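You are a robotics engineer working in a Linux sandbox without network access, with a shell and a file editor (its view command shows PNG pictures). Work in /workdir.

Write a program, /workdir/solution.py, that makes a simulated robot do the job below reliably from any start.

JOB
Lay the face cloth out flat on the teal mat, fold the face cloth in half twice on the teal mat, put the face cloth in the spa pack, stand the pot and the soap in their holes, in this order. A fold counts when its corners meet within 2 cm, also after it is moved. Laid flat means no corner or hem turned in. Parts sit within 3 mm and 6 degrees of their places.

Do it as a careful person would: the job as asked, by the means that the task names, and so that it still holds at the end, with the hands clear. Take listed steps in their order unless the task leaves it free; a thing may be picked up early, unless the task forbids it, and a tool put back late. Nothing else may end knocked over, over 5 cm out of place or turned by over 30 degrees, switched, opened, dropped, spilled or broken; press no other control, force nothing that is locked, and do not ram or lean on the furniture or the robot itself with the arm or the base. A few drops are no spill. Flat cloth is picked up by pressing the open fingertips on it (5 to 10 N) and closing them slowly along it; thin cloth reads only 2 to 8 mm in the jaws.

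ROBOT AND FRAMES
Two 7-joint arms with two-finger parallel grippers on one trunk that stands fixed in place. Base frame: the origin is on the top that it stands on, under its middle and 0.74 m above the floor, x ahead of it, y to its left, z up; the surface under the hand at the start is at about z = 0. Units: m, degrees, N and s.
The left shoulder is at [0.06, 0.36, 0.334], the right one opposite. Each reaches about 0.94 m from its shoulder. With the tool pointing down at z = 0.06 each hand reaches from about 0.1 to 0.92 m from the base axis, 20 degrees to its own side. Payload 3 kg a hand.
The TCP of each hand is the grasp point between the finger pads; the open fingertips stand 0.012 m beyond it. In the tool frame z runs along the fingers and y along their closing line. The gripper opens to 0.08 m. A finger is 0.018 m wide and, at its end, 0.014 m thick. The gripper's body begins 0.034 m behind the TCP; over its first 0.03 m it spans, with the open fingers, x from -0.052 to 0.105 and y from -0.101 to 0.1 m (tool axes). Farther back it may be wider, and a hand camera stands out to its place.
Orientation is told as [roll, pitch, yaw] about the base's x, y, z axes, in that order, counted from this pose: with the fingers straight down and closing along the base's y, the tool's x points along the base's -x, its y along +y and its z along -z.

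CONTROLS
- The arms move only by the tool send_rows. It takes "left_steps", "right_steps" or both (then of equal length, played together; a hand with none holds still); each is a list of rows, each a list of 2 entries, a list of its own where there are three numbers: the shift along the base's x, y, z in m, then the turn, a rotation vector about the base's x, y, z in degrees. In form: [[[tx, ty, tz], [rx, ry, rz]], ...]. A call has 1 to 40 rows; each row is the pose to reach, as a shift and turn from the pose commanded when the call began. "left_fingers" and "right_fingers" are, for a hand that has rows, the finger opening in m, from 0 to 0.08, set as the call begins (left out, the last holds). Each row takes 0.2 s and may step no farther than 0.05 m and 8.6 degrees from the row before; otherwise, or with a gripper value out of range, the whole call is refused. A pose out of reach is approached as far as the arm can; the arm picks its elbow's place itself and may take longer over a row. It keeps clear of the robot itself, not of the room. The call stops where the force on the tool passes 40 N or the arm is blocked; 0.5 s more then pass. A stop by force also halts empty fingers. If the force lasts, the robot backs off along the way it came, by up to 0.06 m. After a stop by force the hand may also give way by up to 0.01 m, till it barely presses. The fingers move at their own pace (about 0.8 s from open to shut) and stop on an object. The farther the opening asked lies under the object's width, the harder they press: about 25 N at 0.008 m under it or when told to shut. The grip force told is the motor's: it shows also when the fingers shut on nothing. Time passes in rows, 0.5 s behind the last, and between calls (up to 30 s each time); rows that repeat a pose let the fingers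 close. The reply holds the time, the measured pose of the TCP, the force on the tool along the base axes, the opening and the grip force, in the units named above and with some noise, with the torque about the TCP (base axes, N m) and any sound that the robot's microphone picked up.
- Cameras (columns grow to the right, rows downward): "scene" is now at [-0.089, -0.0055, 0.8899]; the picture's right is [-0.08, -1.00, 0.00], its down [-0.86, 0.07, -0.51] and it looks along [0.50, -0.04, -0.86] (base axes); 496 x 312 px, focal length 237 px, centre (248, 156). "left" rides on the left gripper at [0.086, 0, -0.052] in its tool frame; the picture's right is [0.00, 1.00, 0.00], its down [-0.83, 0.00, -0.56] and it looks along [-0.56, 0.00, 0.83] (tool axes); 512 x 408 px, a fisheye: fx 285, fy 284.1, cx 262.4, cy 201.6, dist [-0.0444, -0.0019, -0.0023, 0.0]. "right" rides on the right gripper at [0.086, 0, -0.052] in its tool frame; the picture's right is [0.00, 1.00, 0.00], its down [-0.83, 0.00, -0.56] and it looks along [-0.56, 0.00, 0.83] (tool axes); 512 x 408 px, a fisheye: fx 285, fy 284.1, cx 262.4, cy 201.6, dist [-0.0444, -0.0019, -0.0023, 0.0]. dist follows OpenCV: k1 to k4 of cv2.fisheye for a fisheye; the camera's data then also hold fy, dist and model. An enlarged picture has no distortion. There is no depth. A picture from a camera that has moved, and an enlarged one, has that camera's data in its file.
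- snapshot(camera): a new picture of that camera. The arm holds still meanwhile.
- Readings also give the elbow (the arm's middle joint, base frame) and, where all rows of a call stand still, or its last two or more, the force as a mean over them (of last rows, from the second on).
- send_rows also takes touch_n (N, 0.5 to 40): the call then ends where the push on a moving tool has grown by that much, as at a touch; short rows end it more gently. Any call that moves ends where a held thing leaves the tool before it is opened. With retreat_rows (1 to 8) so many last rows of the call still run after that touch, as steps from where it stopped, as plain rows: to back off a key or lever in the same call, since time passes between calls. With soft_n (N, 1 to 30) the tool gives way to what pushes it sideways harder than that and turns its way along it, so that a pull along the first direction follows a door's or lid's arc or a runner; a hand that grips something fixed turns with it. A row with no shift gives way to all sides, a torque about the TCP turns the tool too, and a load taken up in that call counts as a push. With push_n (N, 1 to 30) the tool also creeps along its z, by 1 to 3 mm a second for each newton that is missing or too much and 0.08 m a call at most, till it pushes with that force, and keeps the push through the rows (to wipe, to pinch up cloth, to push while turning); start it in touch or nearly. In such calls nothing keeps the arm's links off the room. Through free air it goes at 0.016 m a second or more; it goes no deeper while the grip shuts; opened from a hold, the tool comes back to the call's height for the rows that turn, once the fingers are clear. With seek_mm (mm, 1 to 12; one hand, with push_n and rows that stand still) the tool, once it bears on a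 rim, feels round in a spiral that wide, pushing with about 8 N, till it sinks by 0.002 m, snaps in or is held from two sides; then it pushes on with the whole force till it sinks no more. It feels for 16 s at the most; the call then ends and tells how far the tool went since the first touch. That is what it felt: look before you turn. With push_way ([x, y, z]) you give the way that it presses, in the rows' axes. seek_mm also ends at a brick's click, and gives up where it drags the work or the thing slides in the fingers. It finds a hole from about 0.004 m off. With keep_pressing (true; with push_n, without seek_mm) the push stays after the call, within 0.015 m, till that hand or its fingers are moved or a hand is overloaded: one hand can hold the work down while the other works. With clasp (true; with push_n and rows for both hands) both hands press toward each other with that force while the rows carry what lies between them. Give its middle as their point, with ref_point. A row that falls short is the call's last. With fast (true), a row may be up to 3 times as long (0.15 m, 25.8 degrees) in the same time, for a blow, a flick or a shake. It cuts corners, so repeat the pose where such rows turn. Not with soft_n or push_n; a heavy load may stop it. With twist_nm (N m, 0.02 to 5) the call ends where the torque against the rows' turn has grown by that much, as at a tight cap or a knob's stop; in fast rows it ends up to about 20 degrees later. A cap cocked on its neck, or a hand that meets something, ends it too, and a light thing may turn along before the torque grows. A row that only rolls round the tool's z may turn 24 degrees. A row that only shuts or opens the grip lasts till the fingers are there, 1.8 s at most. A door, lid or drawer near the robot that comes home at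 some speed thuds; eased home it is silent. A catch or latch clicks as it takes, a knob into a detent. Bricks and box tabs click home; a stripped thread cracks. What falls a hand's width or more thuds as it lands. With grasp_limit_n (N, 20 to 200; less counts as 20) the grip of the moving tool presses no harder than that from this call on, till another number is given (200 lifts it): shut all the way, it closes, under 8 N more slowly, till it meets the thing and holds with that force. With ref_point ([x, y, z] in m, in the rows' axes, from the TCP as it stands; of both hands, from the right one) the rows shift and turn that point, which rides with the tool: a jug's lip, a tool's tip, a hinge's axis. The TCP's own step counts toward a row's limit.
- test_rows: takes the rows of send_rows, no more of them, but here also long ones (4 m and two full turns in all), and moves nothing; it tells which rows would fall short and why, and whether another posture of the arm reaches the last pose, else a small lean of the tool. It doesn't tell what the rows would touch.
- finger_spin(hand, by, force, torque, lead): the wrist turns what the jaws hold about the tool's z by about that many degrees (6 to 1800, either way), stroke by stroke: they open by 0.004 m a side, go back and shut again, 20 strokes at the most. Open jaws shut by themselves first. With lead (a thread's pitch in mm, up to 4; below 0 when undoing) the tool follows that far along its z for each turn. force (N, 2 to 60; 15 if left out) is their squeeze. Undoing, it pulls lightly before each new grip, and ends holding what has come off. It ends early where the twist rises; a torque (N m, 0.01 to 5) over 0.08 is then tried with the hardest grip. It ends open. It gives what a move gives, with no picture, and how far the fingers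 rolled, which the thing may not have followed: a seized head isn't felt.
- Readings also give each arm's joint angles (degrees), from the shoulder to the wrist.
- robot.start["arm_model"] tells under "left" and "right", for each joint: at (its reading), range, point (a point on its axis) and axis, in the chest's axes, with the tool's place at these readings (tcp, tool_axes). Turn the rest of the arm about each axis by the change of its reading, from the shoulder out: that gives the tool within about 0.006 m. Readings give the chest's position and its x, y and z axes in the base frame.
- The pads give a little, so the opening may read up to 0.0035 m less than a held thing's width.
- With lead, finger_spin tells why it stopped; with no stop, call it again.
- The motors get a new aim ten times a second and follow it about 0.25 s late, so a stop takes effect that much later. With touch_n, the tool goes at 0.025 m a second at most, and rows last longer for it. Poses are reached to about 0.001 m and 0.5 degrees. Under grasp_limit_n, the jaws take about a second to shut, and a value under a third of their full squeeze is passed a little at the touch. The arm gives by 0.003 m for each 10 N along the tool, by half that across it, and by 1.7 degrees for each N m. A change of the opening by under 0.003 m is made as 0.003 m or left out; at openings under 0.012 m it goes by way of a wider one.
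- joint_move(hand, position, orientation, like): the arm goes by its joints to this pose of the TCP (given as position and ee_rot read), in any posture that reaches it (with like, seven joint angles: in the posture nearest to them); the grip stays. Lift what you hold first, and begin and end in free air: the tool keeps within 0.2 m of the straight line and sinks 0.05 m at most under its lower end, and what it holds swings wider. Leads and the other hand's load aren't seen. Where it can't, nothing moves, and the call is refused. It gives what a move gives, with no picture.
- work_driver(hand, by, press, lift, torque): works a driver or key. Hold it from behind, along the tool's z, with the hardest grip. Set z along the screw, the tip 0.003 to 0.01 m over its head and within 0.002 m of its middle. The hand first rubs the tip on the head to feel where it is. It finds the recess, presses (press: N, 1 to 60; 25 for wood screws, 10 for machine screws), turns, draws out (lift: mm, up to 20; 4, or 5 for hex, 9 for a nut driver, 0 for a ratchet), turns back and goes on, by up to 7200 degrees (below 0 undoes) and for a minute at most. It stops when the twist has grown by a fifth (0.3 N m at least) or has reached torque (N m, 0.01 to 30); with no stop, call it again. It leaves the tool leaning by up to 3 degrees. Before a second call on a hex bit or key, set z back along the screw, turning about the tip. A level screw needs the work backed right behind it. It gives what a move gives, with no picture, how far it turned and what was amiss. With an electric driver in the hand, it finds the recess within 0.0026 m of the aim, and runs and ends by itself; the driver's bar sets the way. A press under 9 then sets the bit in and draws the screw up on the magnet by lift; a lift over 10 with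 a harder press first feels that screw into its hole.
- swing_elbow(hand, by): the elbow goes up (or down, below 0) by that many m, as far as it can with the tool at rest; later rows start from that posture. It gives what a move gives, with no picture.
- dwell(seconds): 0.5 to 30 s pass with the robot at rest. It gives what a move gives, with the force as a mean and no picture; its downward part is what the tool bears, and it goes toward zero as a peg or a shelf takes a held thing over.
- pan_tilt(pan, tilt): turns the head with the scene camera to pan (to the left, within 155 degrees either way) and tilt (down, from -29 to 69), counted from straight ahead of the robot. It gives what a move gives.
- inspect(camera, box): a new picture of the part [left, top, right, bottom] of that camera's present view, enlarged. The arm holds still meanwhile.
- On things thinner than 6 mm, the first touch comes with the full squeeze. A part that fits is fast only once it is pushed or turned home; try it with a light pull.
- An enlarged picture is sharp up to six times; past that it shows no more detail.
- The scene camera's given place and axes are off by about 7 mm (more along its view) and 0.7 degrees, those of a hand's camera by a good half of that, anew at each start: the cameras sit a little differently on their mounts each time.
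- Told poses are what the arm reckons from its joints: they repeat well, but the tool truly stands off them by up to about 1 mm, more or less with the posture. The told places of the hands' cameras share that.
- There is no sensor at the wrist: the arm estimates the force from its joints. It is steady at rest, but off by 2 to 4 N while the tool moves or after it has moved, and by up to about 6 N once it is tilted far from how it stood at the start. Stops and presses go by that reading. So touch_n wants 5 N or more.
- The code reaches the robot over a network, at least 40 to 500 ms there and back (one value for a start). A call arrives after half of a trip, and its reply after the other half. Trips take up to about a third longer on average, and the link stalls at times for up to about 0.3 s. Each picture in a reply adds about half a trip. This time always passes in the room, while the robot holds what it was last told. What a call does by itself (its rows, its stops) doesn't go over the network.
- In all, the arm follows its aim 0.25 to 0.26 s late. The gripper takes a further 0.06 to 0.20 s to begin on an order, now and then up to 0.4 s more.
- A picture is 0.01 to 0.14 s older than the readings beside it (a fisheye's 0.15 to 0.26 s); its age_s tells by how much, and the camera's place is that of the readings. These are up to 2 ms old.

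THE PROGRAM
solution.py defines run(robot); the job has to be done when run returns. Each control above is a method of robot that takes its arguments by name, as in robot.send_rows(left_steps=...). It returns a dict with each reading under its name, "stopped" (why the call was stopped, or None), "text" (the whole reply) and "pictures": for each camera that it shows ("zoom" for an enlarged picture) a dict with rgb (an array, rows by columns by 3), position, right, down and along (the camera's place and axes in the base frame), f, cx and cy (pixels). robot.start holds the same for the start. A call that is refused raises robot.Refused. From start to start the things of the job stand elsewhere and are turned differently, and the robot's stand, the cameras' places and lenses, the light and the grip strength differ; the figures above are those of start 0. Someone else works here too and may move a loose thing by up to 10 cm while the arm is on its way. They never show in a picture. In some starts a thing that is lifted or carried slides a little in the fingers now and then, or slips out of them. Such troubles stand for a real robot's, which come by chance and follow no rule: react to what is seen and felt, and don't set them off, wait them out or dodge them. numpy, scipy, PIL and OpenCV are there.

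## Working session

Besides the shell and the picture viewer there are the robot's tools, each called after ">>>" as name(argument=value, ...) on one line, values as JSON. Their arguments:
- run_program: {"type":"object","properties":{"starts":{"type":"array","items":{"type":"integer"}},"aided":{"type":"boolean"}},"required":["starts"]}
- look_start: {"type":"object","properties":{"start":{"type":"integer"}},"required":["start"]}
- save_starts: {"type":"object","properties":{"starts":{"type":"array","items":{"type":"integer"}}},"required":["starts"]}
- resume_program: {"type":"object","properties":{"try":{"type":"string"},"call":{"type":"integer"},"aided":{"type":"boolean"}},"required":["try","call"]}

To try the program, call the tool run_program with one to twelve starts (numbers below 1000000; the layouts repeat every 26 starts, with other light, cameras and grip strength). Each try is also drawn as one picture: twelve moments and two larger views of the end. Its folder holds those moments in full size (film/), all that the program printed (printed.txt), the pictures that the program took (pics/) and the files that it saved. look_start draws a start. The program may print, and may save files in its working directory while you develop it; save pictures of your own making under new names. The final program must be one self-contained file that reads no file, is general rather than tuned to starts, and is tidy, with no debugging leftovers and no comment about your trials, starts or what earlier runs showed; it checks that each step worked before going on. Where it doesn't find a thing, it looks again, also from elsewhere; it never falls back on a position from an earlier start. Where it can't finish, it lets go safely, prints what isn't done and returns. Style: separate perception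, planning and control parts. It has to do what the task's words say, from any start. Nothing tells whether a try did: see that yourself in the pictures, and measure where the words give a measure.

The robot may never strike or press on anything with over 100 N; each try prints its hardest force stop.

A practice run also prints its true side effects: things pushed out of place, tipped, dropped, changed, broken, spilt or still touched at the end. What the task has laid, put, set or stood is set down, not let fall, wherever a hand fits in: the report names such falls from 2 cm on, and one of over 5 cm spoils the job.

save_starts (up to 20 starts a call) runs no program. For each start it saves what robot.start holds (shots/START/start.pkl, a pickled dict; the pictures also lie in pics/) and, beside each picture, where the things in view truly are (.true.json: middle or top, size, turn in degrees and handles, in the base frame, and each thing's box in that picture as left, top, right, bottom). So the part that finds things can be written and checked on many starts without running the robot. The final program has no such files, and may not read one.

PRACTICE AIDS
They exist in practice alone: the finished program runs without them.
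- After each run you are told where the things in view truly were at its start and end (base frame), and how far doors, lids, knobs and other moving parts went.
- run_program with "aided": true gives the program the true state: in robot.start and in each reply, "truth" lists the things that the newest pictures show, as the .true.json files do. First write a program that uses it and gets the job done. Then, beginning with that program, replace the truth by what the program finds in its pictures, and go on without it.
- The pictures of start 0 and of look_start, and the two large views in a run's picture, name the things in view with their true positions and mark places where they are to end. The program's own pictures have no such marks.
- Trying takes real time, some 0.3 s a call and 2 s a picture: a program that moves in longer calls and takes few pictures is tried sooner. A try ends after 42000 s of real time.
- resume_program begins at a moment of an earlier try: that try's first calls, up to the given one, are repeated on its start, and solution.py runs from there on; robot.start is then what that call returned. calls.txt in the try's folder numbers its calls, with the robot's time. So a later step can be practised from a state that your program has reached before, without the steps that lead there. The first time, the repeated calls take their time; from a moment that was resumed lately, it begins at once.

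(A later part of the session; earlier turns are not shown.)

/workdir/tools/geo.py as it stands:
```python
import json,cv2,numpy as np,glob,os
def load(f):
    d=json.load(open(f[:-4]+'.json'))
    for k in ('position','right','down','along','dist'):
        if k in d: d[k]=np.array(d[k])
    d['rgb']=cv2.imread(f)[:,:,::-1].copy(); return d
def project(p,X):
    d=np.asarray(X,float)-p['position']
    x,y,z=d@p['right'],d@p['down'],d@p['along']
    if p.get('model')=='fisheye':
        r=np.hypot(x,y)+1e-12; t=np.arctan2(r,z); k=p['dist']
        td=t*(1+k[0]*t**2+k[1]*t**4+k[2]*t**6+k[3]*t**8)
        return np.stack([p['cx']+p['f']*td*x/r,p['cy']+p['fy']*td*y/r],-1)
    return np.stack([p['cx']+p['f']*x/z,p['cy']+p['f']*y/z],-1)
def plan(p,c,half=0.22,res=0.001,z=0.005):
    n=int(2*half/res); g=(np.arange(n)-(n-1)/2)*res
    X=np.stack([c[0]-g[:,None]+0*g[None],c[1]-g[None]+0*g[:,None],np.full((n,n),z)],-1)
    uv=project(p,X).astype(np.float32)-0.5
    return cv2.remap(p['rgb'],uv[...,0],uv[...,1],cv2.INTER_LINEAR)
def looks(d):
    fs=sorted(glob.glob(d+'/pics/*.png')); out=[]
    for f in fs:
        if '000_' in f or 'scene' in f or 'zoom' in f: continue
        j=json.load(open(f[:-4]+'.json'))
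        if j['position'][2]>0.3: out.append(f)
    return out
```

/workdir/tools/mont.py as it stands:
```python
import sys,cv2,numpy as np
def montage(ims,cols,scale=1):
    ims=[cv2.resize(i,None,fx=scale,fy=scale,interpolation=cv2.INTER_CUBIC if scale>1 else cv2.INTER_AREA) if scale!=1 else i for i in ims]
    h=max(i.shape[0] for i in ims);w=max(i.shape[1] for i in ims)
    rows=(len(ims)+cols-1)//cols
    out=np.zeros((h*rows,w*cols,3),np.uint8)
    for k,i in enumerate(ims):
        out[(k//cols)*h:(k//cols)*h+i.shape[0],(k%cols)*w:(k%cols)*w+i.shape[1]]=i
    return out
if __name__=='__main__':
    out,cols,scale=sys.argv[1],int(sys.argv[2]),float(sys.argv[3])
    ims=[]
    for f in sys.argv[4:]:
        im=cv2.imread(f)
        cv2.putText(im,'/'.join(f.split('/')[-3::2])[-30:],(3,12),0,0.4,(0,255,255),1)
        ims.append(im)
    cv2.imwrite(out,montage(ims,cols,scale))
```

```bash
cd /workdir; ls; ls src; ls runs 2>/dev/null | tail -40; grep -n "note_class" src/x*.py | head -40
```

```text
__pycache__
lab
pics
queue.txt
runs
shots
solution.py
src
start0
tools
view
common.py
first.py
lab.py
p1.py
p10.py
p11.py
p2.py
p3.py
p4.py
p5.py
p6.py
p7.py
p8.py
p9.py
parts
parts21
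parts26
parts27
parts31
parts32
parts35
parts37
probe_base.py
t.py
x21.py
x22.py
x26.py
x27.py
x31.py
x32.py
x33.py
x35.py
x36.py
xcommon.py
xp.py
xr.py
xt.py
033_start1
034_start130
034_start131
034_start132
034_start133
034_start134
034_start135
034_start136
034_start137
034_start138
034_start139
034_start140
034_start142
035_start156
035_start157
035_start158
035_start159
035_start160
035_start161
035_start162
035_start163
035_start164
035_start165
035_start166
035_start168
036_start0
036_start1
036_start2
037_start182
037_start183
037_start184
037_start185
037_start186
037_start187
037_start188
037_start189
037_start190
037_start191
037_start192
037_start194
src/x33.py:9:        name, side, sk = note_class(way); say('VAR fold1', name, 'skew seen', mm(skew(flat[1])), 'true', mm(sk))
src/x35.py:9:        name, side, sk = note_class(way); slant, drag = (6, 9, 12)[k % 3], (0.06, 0.09)[k // 6]
src/xcommon.py:19:def note_class(way):
```

```bash
cd /workdir; cat src/x33.py src/x35.py | head -90; grep -n "way" src/parts32/f_job.py src/parts35/f_job.py src/parts32/d_plan.py | head -50; cat queue.txt
```

```text
# ---- experiment 33 ----
ClothWork.LAYS = 7
def x_carry_out(self):
    k, A, LO = min(DEV['start'] % 26, 11), self.arms, self.lookout; way = -1
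    try:
        flat = self.flatten(None)
        name, side, sk = note_class(way); say('VAR fold1', name, 'skew seen', mm(skew(flat[1])), 'true', mm(sk))
        grip = crease_grips(*flat, way, side); A.pinch(grip, 0.04); gap = length((grip['left'] - grip['right'])[:2])
        A.carry([at_height(grip, 0.10), at_height(grip, 0.17)], 0.03)
        pool = [(0, 0, .025), (15, 0, .025), (25, 0, .025), (35, 0, .025), (0, -.015, .025), (0, .006, .025), (25, 0, .06), (-20, 0, .025), (0, 0, .08), (25, 0, -.01)]
        variants = [pool[(k * 3 + i) % 10] for i in range(5)] + [((15, 25, 35)[k % 3], 0, .025)]
        frame = Frame(self.site, heading(X * way))
        for i, (slant, more, drag) in enumerate(variants):
            hung, *lay = doubling_path(self.site, way, side, gap + more, slant, drag)
            if not A.can_follow([hung] + lay):
                say('VAR unreachable', slant, more, drag)
                hung, *lay = doubling_path(self.site, way, side, gap, min(slant, 15), 0.0); slant, more, drag = min(slant, 15), 0, 0.0
            A.carry([hung], 0.03); A.look('scene'); A.move(lay, 0.025); A.look('scene')
            log_strip('held %d g%d d%d' % (slant, more * 1000, drag * 1000), frame, side)
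            if i < 5: A.carry([at_height(lay[-1], 0.05), abreast(self.site, gap, 0.175)], 0.03)
        self.let_go(HANDS); A.shift(HANDS, (-0.05 * way, 0, 0.002)); strip = self.see_strip(heading(X * way))
        log_strip('final', strip.frame, side); DEV['layers'] = DEV['order'][::side]
        square = self.fold_twice(strip, side, short=0.024); log_square('turned', square.frame, side)
        self.pack = LO.pack(); square = LO.stack(square.frame.centre, square.frame.yaw, 4)
        LO.corners(square, -side)
        if log_square('ready', square.frame, side) < 0.04:
            square = self.stow(square, side, 0.015, 0.038, 0); log_square('stowed', square.frame, side); LO.corners(square, -side)
    except Setback:
        self.set_down()
_smooth = ClothWork.smooth
def smooth(self, strip, side):
    self.arms.rise(['left'], 0.05); self.arms.look('left'); log_square('let go', strip.frame, side); _smooth(self, strip, side)
ClothWork.smooth = smooth
ClothWork.carry_out = x_carry_out
PartWork.carry_out = lambda self: None
ClothWork.restore_tray = lambda self: None


# ---- experiment 35 ----
ClothWork.LAYS = 7
def x_carry_out(self):
    k, A, LO = min(DEV['start'] % 26, 11), self.arms, self.lookout; way = -1
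    try:
        flat = self.flatten(None)
        name, side, sk = note_class(way); slant, drag = (6, 9, 12)[k % 3], (0.06, 0.09)[k // 6]
        say('VAR fold1', name, 'skew seen', mm(skew(flat[1])), 'true', mm(sk), 'slant', slant, 'drag', mm(drag))
        strip = self.fold_once(*flat, way, side, slant, drag)
        log_strip('final', strip.frame, side); DEV['layers'] = DEV['order'][::side]
        over = (0.005, 0.008)[k % 2]; say('VAR fold2 over', mm(over))
        square = self.fold_twice(strip, side, short=0.021, over=over); log_square('turned', square.frame, side)
        self.pack = LO.pack(); square = LO.stack(square.frame.centre, square.frame.yaw, 4)
        LO.corners(square, -side)
        if log_square('ready', square.frame, side) < 0.04:
            along, slew = ((0.045, 0.0), (0.045, 0.025), (0.035, 0.0), (0.052, 0.012))[(k + k // 4) % 4]; say('VAR stow along', mm(along), 'slew', mm(slew))
            square = self.stow(square, side, along, 0.038, slew); log_square('stowed', square.frame, side); LO.corners(square, -side)
    except Setback:
        self.set_down()
_smooth = ClothWork.smooth
def smooth(self, strip, side):
    self.arms.rise(['left'], 0.05); self.arms.look('left'); log_square('let go', strip.frame, side); _smooth(self, strip, side)
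ClothWork.smooth = smooth
def log_hang(A, tag, side):
    v = A.look('scene')
    if not true('face cloth'): return
    p = A.pose('left'); f = Frame(p[:2], p[3] + 90 + side * 90); q = own()[DEV['layers']]; d = f.local(q[:, :2]) * (1, -side)
    say('HNG %-7s w %.1f x %s u %s z %s' % (tag, A.width('left') * 1000, mm(d[:, 0]), mm(d[:, 1]), mm(q[:, 2] - p[2])))
    DEV['arms'].enlarge('scene', v, raised(p[:2] + box_corners((0.26, 0.26)), p[2] - 0.05))
def x_stow(self, square, side, along, inset, slew):
    A = self.arms; grip, carry, draw, release, yaw = stowing(square, side, self.pack, along, inset, slew)
    A.pinch(grip, 0.08, 12, least=0.012); log_hang(A, 'pinched', side)
    A.carry(carry, 0.035); log_hang(A, 'hung', side)
    A.move(draw[:2], 0.015); log_hang(A, 'rim', side)
    A.move(draw[2:], 0.015); log_hang(A, 'drawn', side)
    A.unpinch('left', 0.06, release)
    return self.lookout.stack(self.pack.world(BAY), yaw, 5)
ClothWork.stow = x_stow
ClothWork.carry_out = x_carry_out
PartWork.carry_out = lambda self: None
ClothWork.restore_tray = lambda self: None
src/parts32/f_job.py:89:    def lay(self, way, gap, inset, release):
src/parts32/f_job.py:90:        start, *path = laying_path(self.site, way, gap, inset, release)
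src/parts32/f_job.py:153:            if arms.can_follow(arms.route(at_height(hold.waypoint, 0.02)) + lifting_path(hold, self.site)):
src/parts32/f_job.py:155:                arms.pinch(hold.waypoint, opening, inward=outline.box.centre)
src/parts32/f_job.py:159:                self.lay(hold.laying_way, gap, 0.003 + opening / 2, 0.05)
src/parts32/f_job.py:168:                self.arms.make_way_for([hand])
src/parts32/f_job.py:201:    def fold_once(self, outline, corners, way, side):
src/parts32/f_job.py:202:        grip, lift, lay = first_fold(outline, corners, self.site, way, side)
src/parts32/f_job.py:207:        self.arms.shift(HANDS, (-0.05 * way, 0, 0.002))
src/parts32/f_job.py:208:        return self.see_strip(heading(X * way))
src/parts32/f_job.py:272:            self.arms.make_way_for([hand])
src/parts32/f_job.py:314:        places = way_to_hole(self.pack, part, here[:2])
src/parts32/f_job.py:341:            places[1:] = way_to_hole(self.pack, self.part, handy)[-2::-1]
src/parts35/f_job.py:89:    def lay(self, way, gap, inset, release):
src/parts35/f_job.py:90:        start, *path = laying_path(self.site, way, gap, inset, release)
src/parts35/f_job.py:153:            if arms.can_follow(arms.route(at_height(hold.waypoint, 0.02)) + lifting_path(hold, self.site)):
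src/parts35/f_job.py:155:                arms.pinch(hold.waypoint, opening, inward=outline.box.centre)
src/parts35/f_job.py:159:                self.lay(hold.laying_way, gap, 0.003 + opening / 2, 0.05)
src/parts35/f_job.py:168:                self.arms.make_way_for([hand])
src/parts35/f_job.py:201:    def fold_once(self, outline, corners, way, side, slant, drag):
src/parts35/f_job.py:202:        grip = crease_grips(outline, corners, way, side)
src/parts35/f_job.py:204:        hung, *lay = doubling_path(self.site, way, side, length((grip['left'] - grip['right'])[:2]), slant, drag)
src/parts35/f_job.py:208:        self.arms.shift(HANDS, (-0.05 * way, 0, 0.002))
src/parts35/f_job.py:209:        return self.see_strip(heading(X * way))
src/parts35/f_job.py:276:            self.arms.make_way_for([hand])
src/parts35/f_job.py:318:        places = way_to_hole(self.pack, part, here[:2])
src/parts35/f_job.py:345:            places[1:] = way_to_hole(self.pack, self.part, handy)[-2::-1]
src/parts32/d_plan.py:4:# Planning. A pose is (x, y, z, yaw, pitch, roll); a waypoint maps hands to poses; a path lists waypoints.
src/parts32/d_plan.py:25:def at_height(waypoint, z):
src/parts32/d_plan.py:26:    return {hand: np.array([*each[:2], z, *each[3:]]) for hand, each in waypoint.items()}
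src/parts32/d_plan.py:29:def at_least(waypoint, z):
src/parts32/d_plan.py:30:    return {hand: np.array([*each[:2], max(each[2], z), *each[3:]]) for hand, each in waypoint.items()}
src/parts32/d_plan.py:50:    """The path's waypoints after the first, filled in so that no hand steps or turns by more than that."""
src/parts32/d_plan.py:63:def as_rows(waypoints, start):
src/parts32/d_plan.py:64:    """The waypoints as the robot takes them: shifts and turns from the start."""
src/parts32/d_plan.py:65:    return {f'{hand}_steps': [[(way[hand] - first)[:3].tolist(),
src/parts32/d_plan.py:66:                               (orientation(way[hand]) * orientation(first).inv()).as_rotvec(degrees=True).tolist()]
src/parts32/d_plan.py:67:                              for way in waypoints] for hand, first in start.items()}
src/parts32/d_plan.py:74:    way = unit(np.clip(-73, tray.yaw - 198, tray.yaw - 162))
src/parts32/d_plan.py:77:    return way * next((push for push in pushes if (np.abs(rim + way * push) > (0.21, 0.192)).any(1).all()), 0.2)
src/parts32/d_plan.py:97:    way = left_of(direction(other - SHOULDER['right']))
src/parts32/d_plan.py:98:    return grip + way * max(0.06, 0.19 - (grip - SHOULDER['right']) @ way)
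src/parts32/d_plan.py:112:    def waypoint(self):
src/parts32/d_plan.py:117:    def laying_way(self):
src/parts32/d_plan.py:156:            abreast(site - X * hold.laying_way * 0.2, length(span), 0.33)]
src/parts32/d_plan.py:159:def laying_path(site, way, gap, inset, release):
src/parts32/d_plan.py:161:    end = site + X * way * (CLOTH / 2 - inset - 0.012 - (release - 0.05) / 2)
src/parts32/d_plan.py:162:    return [abreast(end - X * way * back, gap, z)
src/parts32/d_plan.py:178:    away = xy - SHOULDER[hand]
src/parts32/d_plan.py:179:    return SHOULDER[hand] + direction(away) * min(length(away), 0.075 + np.sqrt(0.70 ** 2 - (z - 0.127) ** 2))
```

```bash
cd /workdir; grep -h "CLASS" runs/037*/log.txt runs/035*/log.txt | awk '{print $4, $6}' | sort | uniq -c; for d in runs/037*; do echo $d $(grep CLASS $d/log.txt | awk '{print $2":"$4"/"$6}'); done; for d in runs/035*; do echo $d $(grep CLASS $d/log.txt | awk '{print $2":"$4"/"$6}'); done
```

```text
      3 0123 -1
      1 0123 1
      2 0321 -1
      5 1230 1
      6 2103 -1
      1 3012 -1
     11 3012 1
runs/037_start182 159.0:0321/-1 338.2:2103/-1 570.1:1230/1 804.9:1230/1
runs/037_start183 170.4:1230/1 414.4:3012/1
runs/037_start184 154.0:3012/1 387.4:2103/-1 680.9:0123/-1
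runs/037_start185 189.2:3012/1 487.7:2103/-1 785.4:3012/1
runs/037_start186 156.5:3012/1 398.4:0123/1 689.9:2103/-1
runs/037_start187 122.2:3012/1 479.6:0123/-1
runs/037_start188
runs/037_start189 137.8:3012/-1 488.1:3012/1
runs/037_start190 108.9:3012/1 490.0:0123/-1
runs/037_start191 142.4:3012/1 370.4:0321/-1 598.1:2103/-1
runs/037_start192 131.7:3012/1 406.1:1230/1 742.9:2103/-1
runs/037_start194 124.4:3012/1 383.7:1230/1
runs/035_start156
runs/035_start157
runs/035_start158
runs/035_start159
runs/035_start160
runs/035_start161
runs/035_start162
runs/035_start163
runs/035_start164
runs/035_start165
runs/035_start166
runs/035_start168
```

```bash
cd /workdir; grep -n "way" src/parts32/f_job.py | sed -n 6,20p; sed -n 196,262p src/parts32/f_job.py; grep -n "way" src/x31.py src/x32.py src/x27.py src/x26.py | head -20; for r in 026 027 028 029 030 031 032; do echo run $r; grep -h "VAR fold1\|STR final\|VAR way" runs/${r}_*/log.txt 2>/dev/null | head -24 | cut -c1-150; done
```

```text
168:                self.arms.make_way_for([hand])
201:    def fold_once(self, outline, corners, way, side):
202:        grip, lift, lay = first_fold(outline, corners, self.site, way, side)
207:        self.arms.shift(HANDS, (-0.05 * way, 0, 0.002))
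208:        return self.see_strip(heading(X * way))
272:            self.arms.make_way_for([hand])
314:        places = way_to_hole(self.pack, part, here[:2])
341:            places[1:] = way_to_hole(self.pack, self.part, handy)[-2::-1]
                    self.lay_again(outline, attempt)
            except Setback:
                self.set_down()
            outline = self.lookout.cloth(self.site)[0]

    def fold_once(self, outline, corners, way, side):
        grip, lift, lay = first_fold(outline, corners, self.site, way, side)
        self.arms.pinch(grip, 0.04)
        self.arms.carry(lift, 0.03)
        self.arms.move(lay, 0.025)
        self.let_go(HANDS)
        self.arms.shift(HANDS, (-0.05 * way, 0, 0.002))
        return self.see_strip(heading(X * way))

    def see_strip(self, yaw):
        outline, views = self.lookout.cloth(self.site)
        return Stack.seen(views, outline.box.centre, yaw, 2)

    def fold_twice(self, strip, side, **kw):
        self.arms.park(['right'])
        for opening, push in ((0.052, 10), (0.06, 14)):
            grip, path = second_fold(strip, side, opening, **kw)
            with suppress(Setback):
                self.arms.pinch(grip, opening, push, least=0.0075)
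                break
        else:
            raise Setback('the fingers do not catch both layers')
        self.arms.move(path, 0.02)
        self.let_go(['left'], opening + 0.018)
        return self.lookout.stack(strip.frame.world((0, -side * 0.075)), strip.frame.yaw, 4)

    def stow(self, square, side, along, inset, slew):
        grip, carry, draw, release, yaw = stowing(square, side, self.pack, along, inset, slew)
        self.arms.pinch(grip, 0.08, 12, least=0.012)
        self.arms.carry(carry, 0.035)
        self.arms.move(draw, 0.015)
        self.arms.unpinch('left', 0.06, release)
        return self.lookout.stack(self.pack.world(BAY), yaw, 5)

    def carry_out(self):
        """Flatten, fold, fold and stow; whatever comes out badly sends the cloth back to the first step."""
        for turn in range(self.ROUNDS):
            flat = self.flatten(self.lookout.cloth(self.site)[0] if turn else None)
            try:
                strip = self.fold_once(*flat)
                check_strip(strip)
                square = self.fold_twice(strip)
                check_square(square)
                stowed = self.stow(square)
                check_square(stowed)
                check_in_bay(stowed, self.pack)
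                return
            except Setback as setback:
                trouble = setback
                self.set_down()
        raise trouble


class PartWork:
    """Stands the pot or the soap in its hole."""
    TRIES = 6

    def __init__(self, arms, lookout, part):
        self.arms, self.lookout, self.part = arms, lookout, part
        self.pack = None

    def obstacles(self):
src/x32.py:68:    k, A, LO = min(DEV['start'] % 26, 11), self.arms, self.lookout; way = -1
src/x32.py:71:        c = own(); d = (c[:, :2] - c[:, :2].mean(0)) * way; f = lambda a, b: int(np.argmax(d @ (a, b)))
src/x32.py:75:        strip = self.fold_once(*flat, way, side)
src/x26.py:50:            way = lambda k, dz, back: {h: at[h] + (*(shift[h] * k - s.ax * back), dz, 0, 0, 0) for h in HANDS}
src/x26.py:51:            A.move([way(0, lift, slack), way(1, lift, slack), way(1, 0.003, 0)], 0.012)
run 026
run 027
 131  241.8 VAR fold1 2301 skew seen -7 true -8 bias moving/still [-3.  3.] sweep 28
 255  441.8 VAR fold1 2103 skew seen -6 true -4 bias moving/still [3.  4.5] sweep 32
  77  146.1 VAR fold1 1230 skew seen 3 true 3 bias moving/still [0. 3.] sweep 28
 218  407.8 VAR fold1 0321 skew seen -15 true -13 bias moving/still [-3.  3.] sweep 28
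  80  167.7 VAR fold1 1230 skew seen 4 true 5 bias moving/still [3. 3.] sweep 0
  84  167.6 VAR fold1 1230 skew seen 2 true 2 bias moving/still [-3.   4.5] sweep 0
  74  143.9 VAR fold1 1230 skew seen 7 true 10 bias moving/still [0.  4.5] sweep 32
 215  419.5 VAR fold1 0123 skew seen -15 true -12 bias moving/still [-3.   4.5] sweep 32
  66  117.9 VAR fold1 1230 skew seen 3 true 4 bias moving/still [3.  4.5] sweep 32
 241  458.6 VAR fold1 1032 skew seen 2 true 3 bias moving/still [0.  4.5] sweep 28
 157  299.8 VAR fold1 3012 skew seen 13 true 14 bias moving/still [-3.  3.] sweep 28
 329  628.9 VAR fold1 2301 skew seen -9 true -6 bias moving/still [3.  4.5] sweep 32
 141  259.2 VAR fold1 2301 skew seen -6 true -5 bias moving/still [0. 3.] sweep 32
 283  493.1 VAR fold1 3210 skew seen 9 true 7 bias moving/still [-3.  3.] sweep 28
 100  180.7 VAR fold1 2103 skew seen -10 true -8 bias moving/still [3. 3.] sweep 0
 173  302.0 VAR fold1 0321 skew seen -5 true -3 bias moving/still [0. 3.] sweep 28
 313  540.1 VAR fold1 2103 skew seen -14 true -12 bias moving/still [-3.  3.] sweep 28
  74  131.6 VAR fold1 1230 skew seen 0 true 2 bias moving/still [-3.   4.5] sweep 0
 213  375.4 VAR fold1 0321 skew seen -11 true -10 bias moving/still [3. 3.] sweep 0
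  74  129.8 VAR fold1 1230 skew seen 5 true 9 bias moving/still [0.  4.5] sweep 32
 206  357.6 VAR fold1 1032 skew seen 13 true 13 bias moving/still [-3.   4.5] sweep 32
  78  134.1 VAR fold1 1230 skew seen 4 true 2 bias moving/still [3.  4.5] sweep 32
 128  222.2 VAR fold1 1230 skew seen 5 true 4 bias moving/still [0.  4.5] sweep 32
run 028
run 029
run 030
run 031
 123  226.5 VAR fold1 1230 skew seen 5 true 5 lean 30
 229  429.8 VAR fold1 0321 skew seen -7 true -7 lean 60
  77  139.4 VAR fold1 1230 skew seen -4 true -1 lean 45
 246  420.1 VAR fold1 2301 skew seen -9 true -9 lean 30
  74  136.2 VAR fold1 1230 skew seen 9 true 8 lean 60
 278  495.1 VAR fold1 2103 skew seen -4 true -7 lean 45
  82  189.2 VAR fold1 0123 skew seen -9 true -8 lean 30
 291  605.8 VAR fold1 0123 skew seen -12 true -13 lean 60
  76  147.9 VAR fold1 1230 skew seen 9 true 8 lean 45
  66  115.2 VAR fold1 1230 skew seen 8 true 6 lean 60
 247  426.6 VAR fold1 0321 skew seen -7 true -6 lean 45
  78  147.8 VAR fold1 0123 skew seen -1 true 0 lean 30
 283  507.9 VAR fold1 3012 skew seen 10 true 10 lean 60
 271  592.9 VAR fold1 1230 skew seen 1 true 7 lean 30
  72  132.8 VAR fold1 1230 skew seen 3 true 2 lean 60
 227  444.0 VAR fold1 3210 skew seen 5 true 4 lean 45
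  74  126.4 VAR fold1 1230 skew seen 2 true 1 lean 30
 275  462.1 VAR fold1 3210 skew seen 7 true 6 lean 60
  77  135.6 VAR fold1 1230 skew seen 9 true 6 lean 45
 216  357.4 VAR fold1 3012 skew seen 4 true 5 lean 30
 253  421.4 VAR fold1 3012 skew seen 7 true 5 lean 60
  79  132.3 VAR fold1 1230 skew seen 6 true 6 lean 60
 232  389.3 VAR fold1 2103 skew seen -3 true -5 lean 45
run 032
  74  127.4 VAR fold1 3012 skew seen 5 true 4
 104  165.5 STR final   3012 top 17 side 1 bottom [60, 7] moving [-26, 15] still [-7, 14]
  75  142.5 VAR fold1 3012 skew seen 1 true 3
 119  197.9 STR final   3012 top 17 side 1 bottom [64, -2] moving [-12, 5] still [-11, 5]
  82  153.2 VAR fold1 3012 skew seen 10 true 8
 126  204.1 STR final   3012 top 16 side 1 bottom [66, 1] moving [-8, 8] still [-10, 6]
 102  192.9 VAR fold1 3012 skew seen 0 true 1
 114  215.2 STR final   3012 top 16 side 1 bottom [63, 1] moving [-11, 4] still [-12, 4]
  91  157.0 VAR fold1 3012 skew seen 10 true 11
 135  211.0 STR final   3012 top 16 side 1 bottom [66, 0] moving [-6, 8] still [-11, 7]
  80  131.6 VAR fold1 2301 skew seen -7 true -7
 124  179.7 STR final   2301 top 17 side -1 bottom [63, 1] moving [-10, 8] still [-13, 9]
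  73  136.0 VAR fold1 3012 skew seen 3 true 1
 110  192.4 STR final   3012 top 17 side 1 bottom [65, -1] moving [-7, 4] still [-11, 6]
  90  153.1 VAR fold1 0321 skew seen -8 true -8
 127  203.9 STR final   0321 top 17 side -1 bottom [60, 7] moving [-6, 8] still [-12, 7]
  94  175.4 VAR fold1 3012 skew seen 8 true 8
 131  226.7 STR final   3012 top 17 side 1 bottom [67, 2] moving [-8, 6] still [-11, 8]
  74  132.9 VAR fold1 3012 skew seen 2 true 6
 111  183.1 STR final   3012 top 16 side 1 bottom [63, 4] moving [-9, 6] still [-10, 9]
  79  145.4 VAR fold1 3012 skew seen 9 true 10
  91  167.4 STR final   3012 top 17 side 1 bottom [64, 2] moving [-8, 6] still [-12, 7]
```

```bash
cd /workdir; ls runs/037_start183; ls runs/037_start183/pics | head -12; ls runs/037_start183/pics | wc -l; head -30 runs/037_start183/calls.txt | cut -c1-220; cat runs/037_start183/pics/$(ls runs/037_start183/pics | grep json | sed -n 20p) | head -c 1200; echo; cat tools/gaps.py; cat tools/off.py
```

```text
calls.txt
film
film.png
log.txt
pics
printed.txt
rec.pkl
solution.py
000_left.json
000_left.png
000_right.json
000_right.png
000_scene.json
000_scene.png
001_scene.json
001_scene.png
004_left.json
004_left.png
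005_right.json
005_right.png
224
1 0.1 s snapshot
2 2.6 s send_rows
3 3.8 s dwell
4 4.0 s snapshot
5 4.3 s snapshot
6 8.6 s send_rows
7 9.8 s dwell
8 10.0 s snapshot
9 10.3 s snapshot
10 13.3 s send_rows
11 14.5 s dwell
12 14.6 s snapshot
13 14.9 s snapshot
14 15.6 s snapshot
15 20.7 s send_rows
16 26.4 s send_rows
17 27.6 s dwell
18 27.8 s snapshot
19 28.6 s snapshot
20 31.1 s send_rows
21 34.3 s send_rows
22 35.5 s dwell
23 35.7 s snapshot
24 39.4 s send_rows
25 44.3 s send_rows
26 46.5 s send_rows
27 48.2 s send_rows
28 53.1 s send_rows
29 56.2 s send_rows
30 57.4 s dwell
{"position": [0.4999, 0.2309, 0.342], "right": [1.0, -0.0001, -0.0006], "down": [0.0003, -0.8263, 0.5632], "along": [-0.0005, -0.5632, -0.8263], "f": 285.0, "cx": 262.4, "cy": 201.6, "fy": 284.1, "dist": [-0.0444, -0.0019, -0.0023, 0.0], "model": "fisheye", "age_s": 0.208}
import sys; sys.path.insert(0,'/workdir/tools')
from off import *
from corners import samples
class Sq:
    def __init__(s,note):
        z=0.004 if note['top']>0.025 else 0.0; s.top=z+0.023; s.frame=M.Frame(np.array(note['centre']),note['yaw'],z); s.t=s.frame.local(note['tips']['left'])
    def tip(s,side): return s.t
for where,hid in(('pack',(0.010,0.004)),('mat',(0.004,0.008))):
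    E=[]
    for R,note,zs,q in samples(*map(int,sys.argv[1].split(','))):
        if (note['top']<0.025)==(where=='pack'): continue
        sq=Sq(note); side=note['hands']['left']; S=max(M.length(a[:2]-b[:2]) for a in q for b in q)*1000
        try: c=M.Corners(sq,side,[R.view(r) for r in zs])
        except M.Setback: print(R.start,'unreadable',S); continue
        g=c.gap(hid)*1000; d=np.round((q[:,:2]-q[1,:2])@sq.frame.axes.T*(1,-1 if side<0 else 1)*1000).astype(int)
        if S<45: E.append(g-S)
        print('%s %d n%-3d S %4.1f est %4.1f rest %d h2 %4.1f heights %-24s x %s u %s'%(where,R.start,note['n'],S,g,c.rest_on_lowest_layer,c.second[2]*1000,sorted(round(k[2]*1000) for k in c.standing_out),d[:,0],d[:,1]))
    print(where,np.mean(E),np.std(E))
"""Offline helpers: load the program's parts and saved pictures."""
import sys,glob,json,os,types,numpy as np,cv2
sys.path.insert(0,'/workdir/tools')
from geo import load
from mont import montage
from scipy.spatial.transform import Rotation as Rot
M=types.ModuleType('M'); sys.modules['M']=M
exec(compile(''.join(open(f).read() for f in sorted(glob.glob('/workdir/src/parts/[a-y]_*.py'))),'main','exec'),M.__dict__)
CAM=np.array([[0,1,0],[-0.829,0,-0.559],[-0.559,0,0.829]]); DOWN=np.diag([-1.,1,-1])
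def view(f,cams):
    p=load(f); kind=f[:-4].split('_')[-1]
    if kind in('scene','zoom'): return M.View(p,cams['scene'])
    T=np.array([p['right'],p['down'],p['along']]).T@CAM
    return M.View(p,cams[kind],Rot.from_matrix(T@DOWN))
def cams(): return {k:M.Camera() for k in('scene','left','right')}
def truth(s,n,k='centre'):
    return next((t for t in json.load(open(f'/workdir/shots/{s%26}/pics/000_scene.true.json'))['things'] if t['name']==n and k in t),None)
def plan(v,c,half,res,z):
    n=int(2*half/res); g=(np.arange(n)-(n-1)/2)*res
    X=np.stack([c[0]-g[:,None]+0*g[None],c[1]-g[None]+0*g[:,None],np.full((n,n),z)],-1)
    uv=v.project(X).astype(np.float32)-0.5
    im=cv2.remap(np.asarray(v.picture['rgb'],np.uint8),uv[...,0],uv[...,1],cv2.INTER_CUBIC)[:,:,::-1].copy()
    return im,(lambda p:(int(round((c[1]-p[1])/res+(n-1)/2)),int(round((c[0]-p[0])/res+(n-1)/2))))
import pickle
class Run:
    """A try made with the development wrapper."""
    def __init__(s,d):
        s.d=d if d.startswith('/') else '/workdir/runs/'+d; s.start=int(s.d.split('start')[-1]); R=pickle.load(open(s.d+'/rec.pkl','rb')); s.rec=R['rec']; s.notes=R.get('notes')
        s.cams={k:M.Camera(c,m) for k,(c,m) in R['cams'].items()}; s.log=open(s.d+'/log.txt').read().split('\n')
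        fs=sorted((f for f in glob.glob(s.d+'/pics/*.png') if not os.path.basename(f).startswith('000_')),key=lambda f:int(os.path.basename(f).split('_')[0]))
        if 'VAR 0' in s.log[0]: fs=fs[-len(s.rec):]
        for r,f in zip(s.rec,fs):
            assert f[:-4].split('_')[-1]==('zoom' if r['control']=='inspect' else r['camera']),(f,r['n'],r['camera'])
            r['file']=f
    def file(s,r): return r['file']
    def view(s,r): return M.View(load(s.file(r)),s.cams[r['camera']],None if r['pose'] is None else M.orientation(r['pose']))
    def at(s,n): return next(r for r in s.rec if r['n']==n)
    def lines(s,pat):
        import re; return [(int(l[:4]),l) for l in s.log if re.search(pat,l) and l[:4].strip().isdigit()]
def tru(r,name,key='centre'): return next((t for t in r['truth'] if t['name']==name and key in t),None)
def runs(*ns): return [Run(d) for n in ns for d in sorted(glob.glob('/workdir/runs/%03d_start*'%n),key=lambda d:int(d.split('start')[-1])) if os.path.exists(d+'/rec.pkl')]
```

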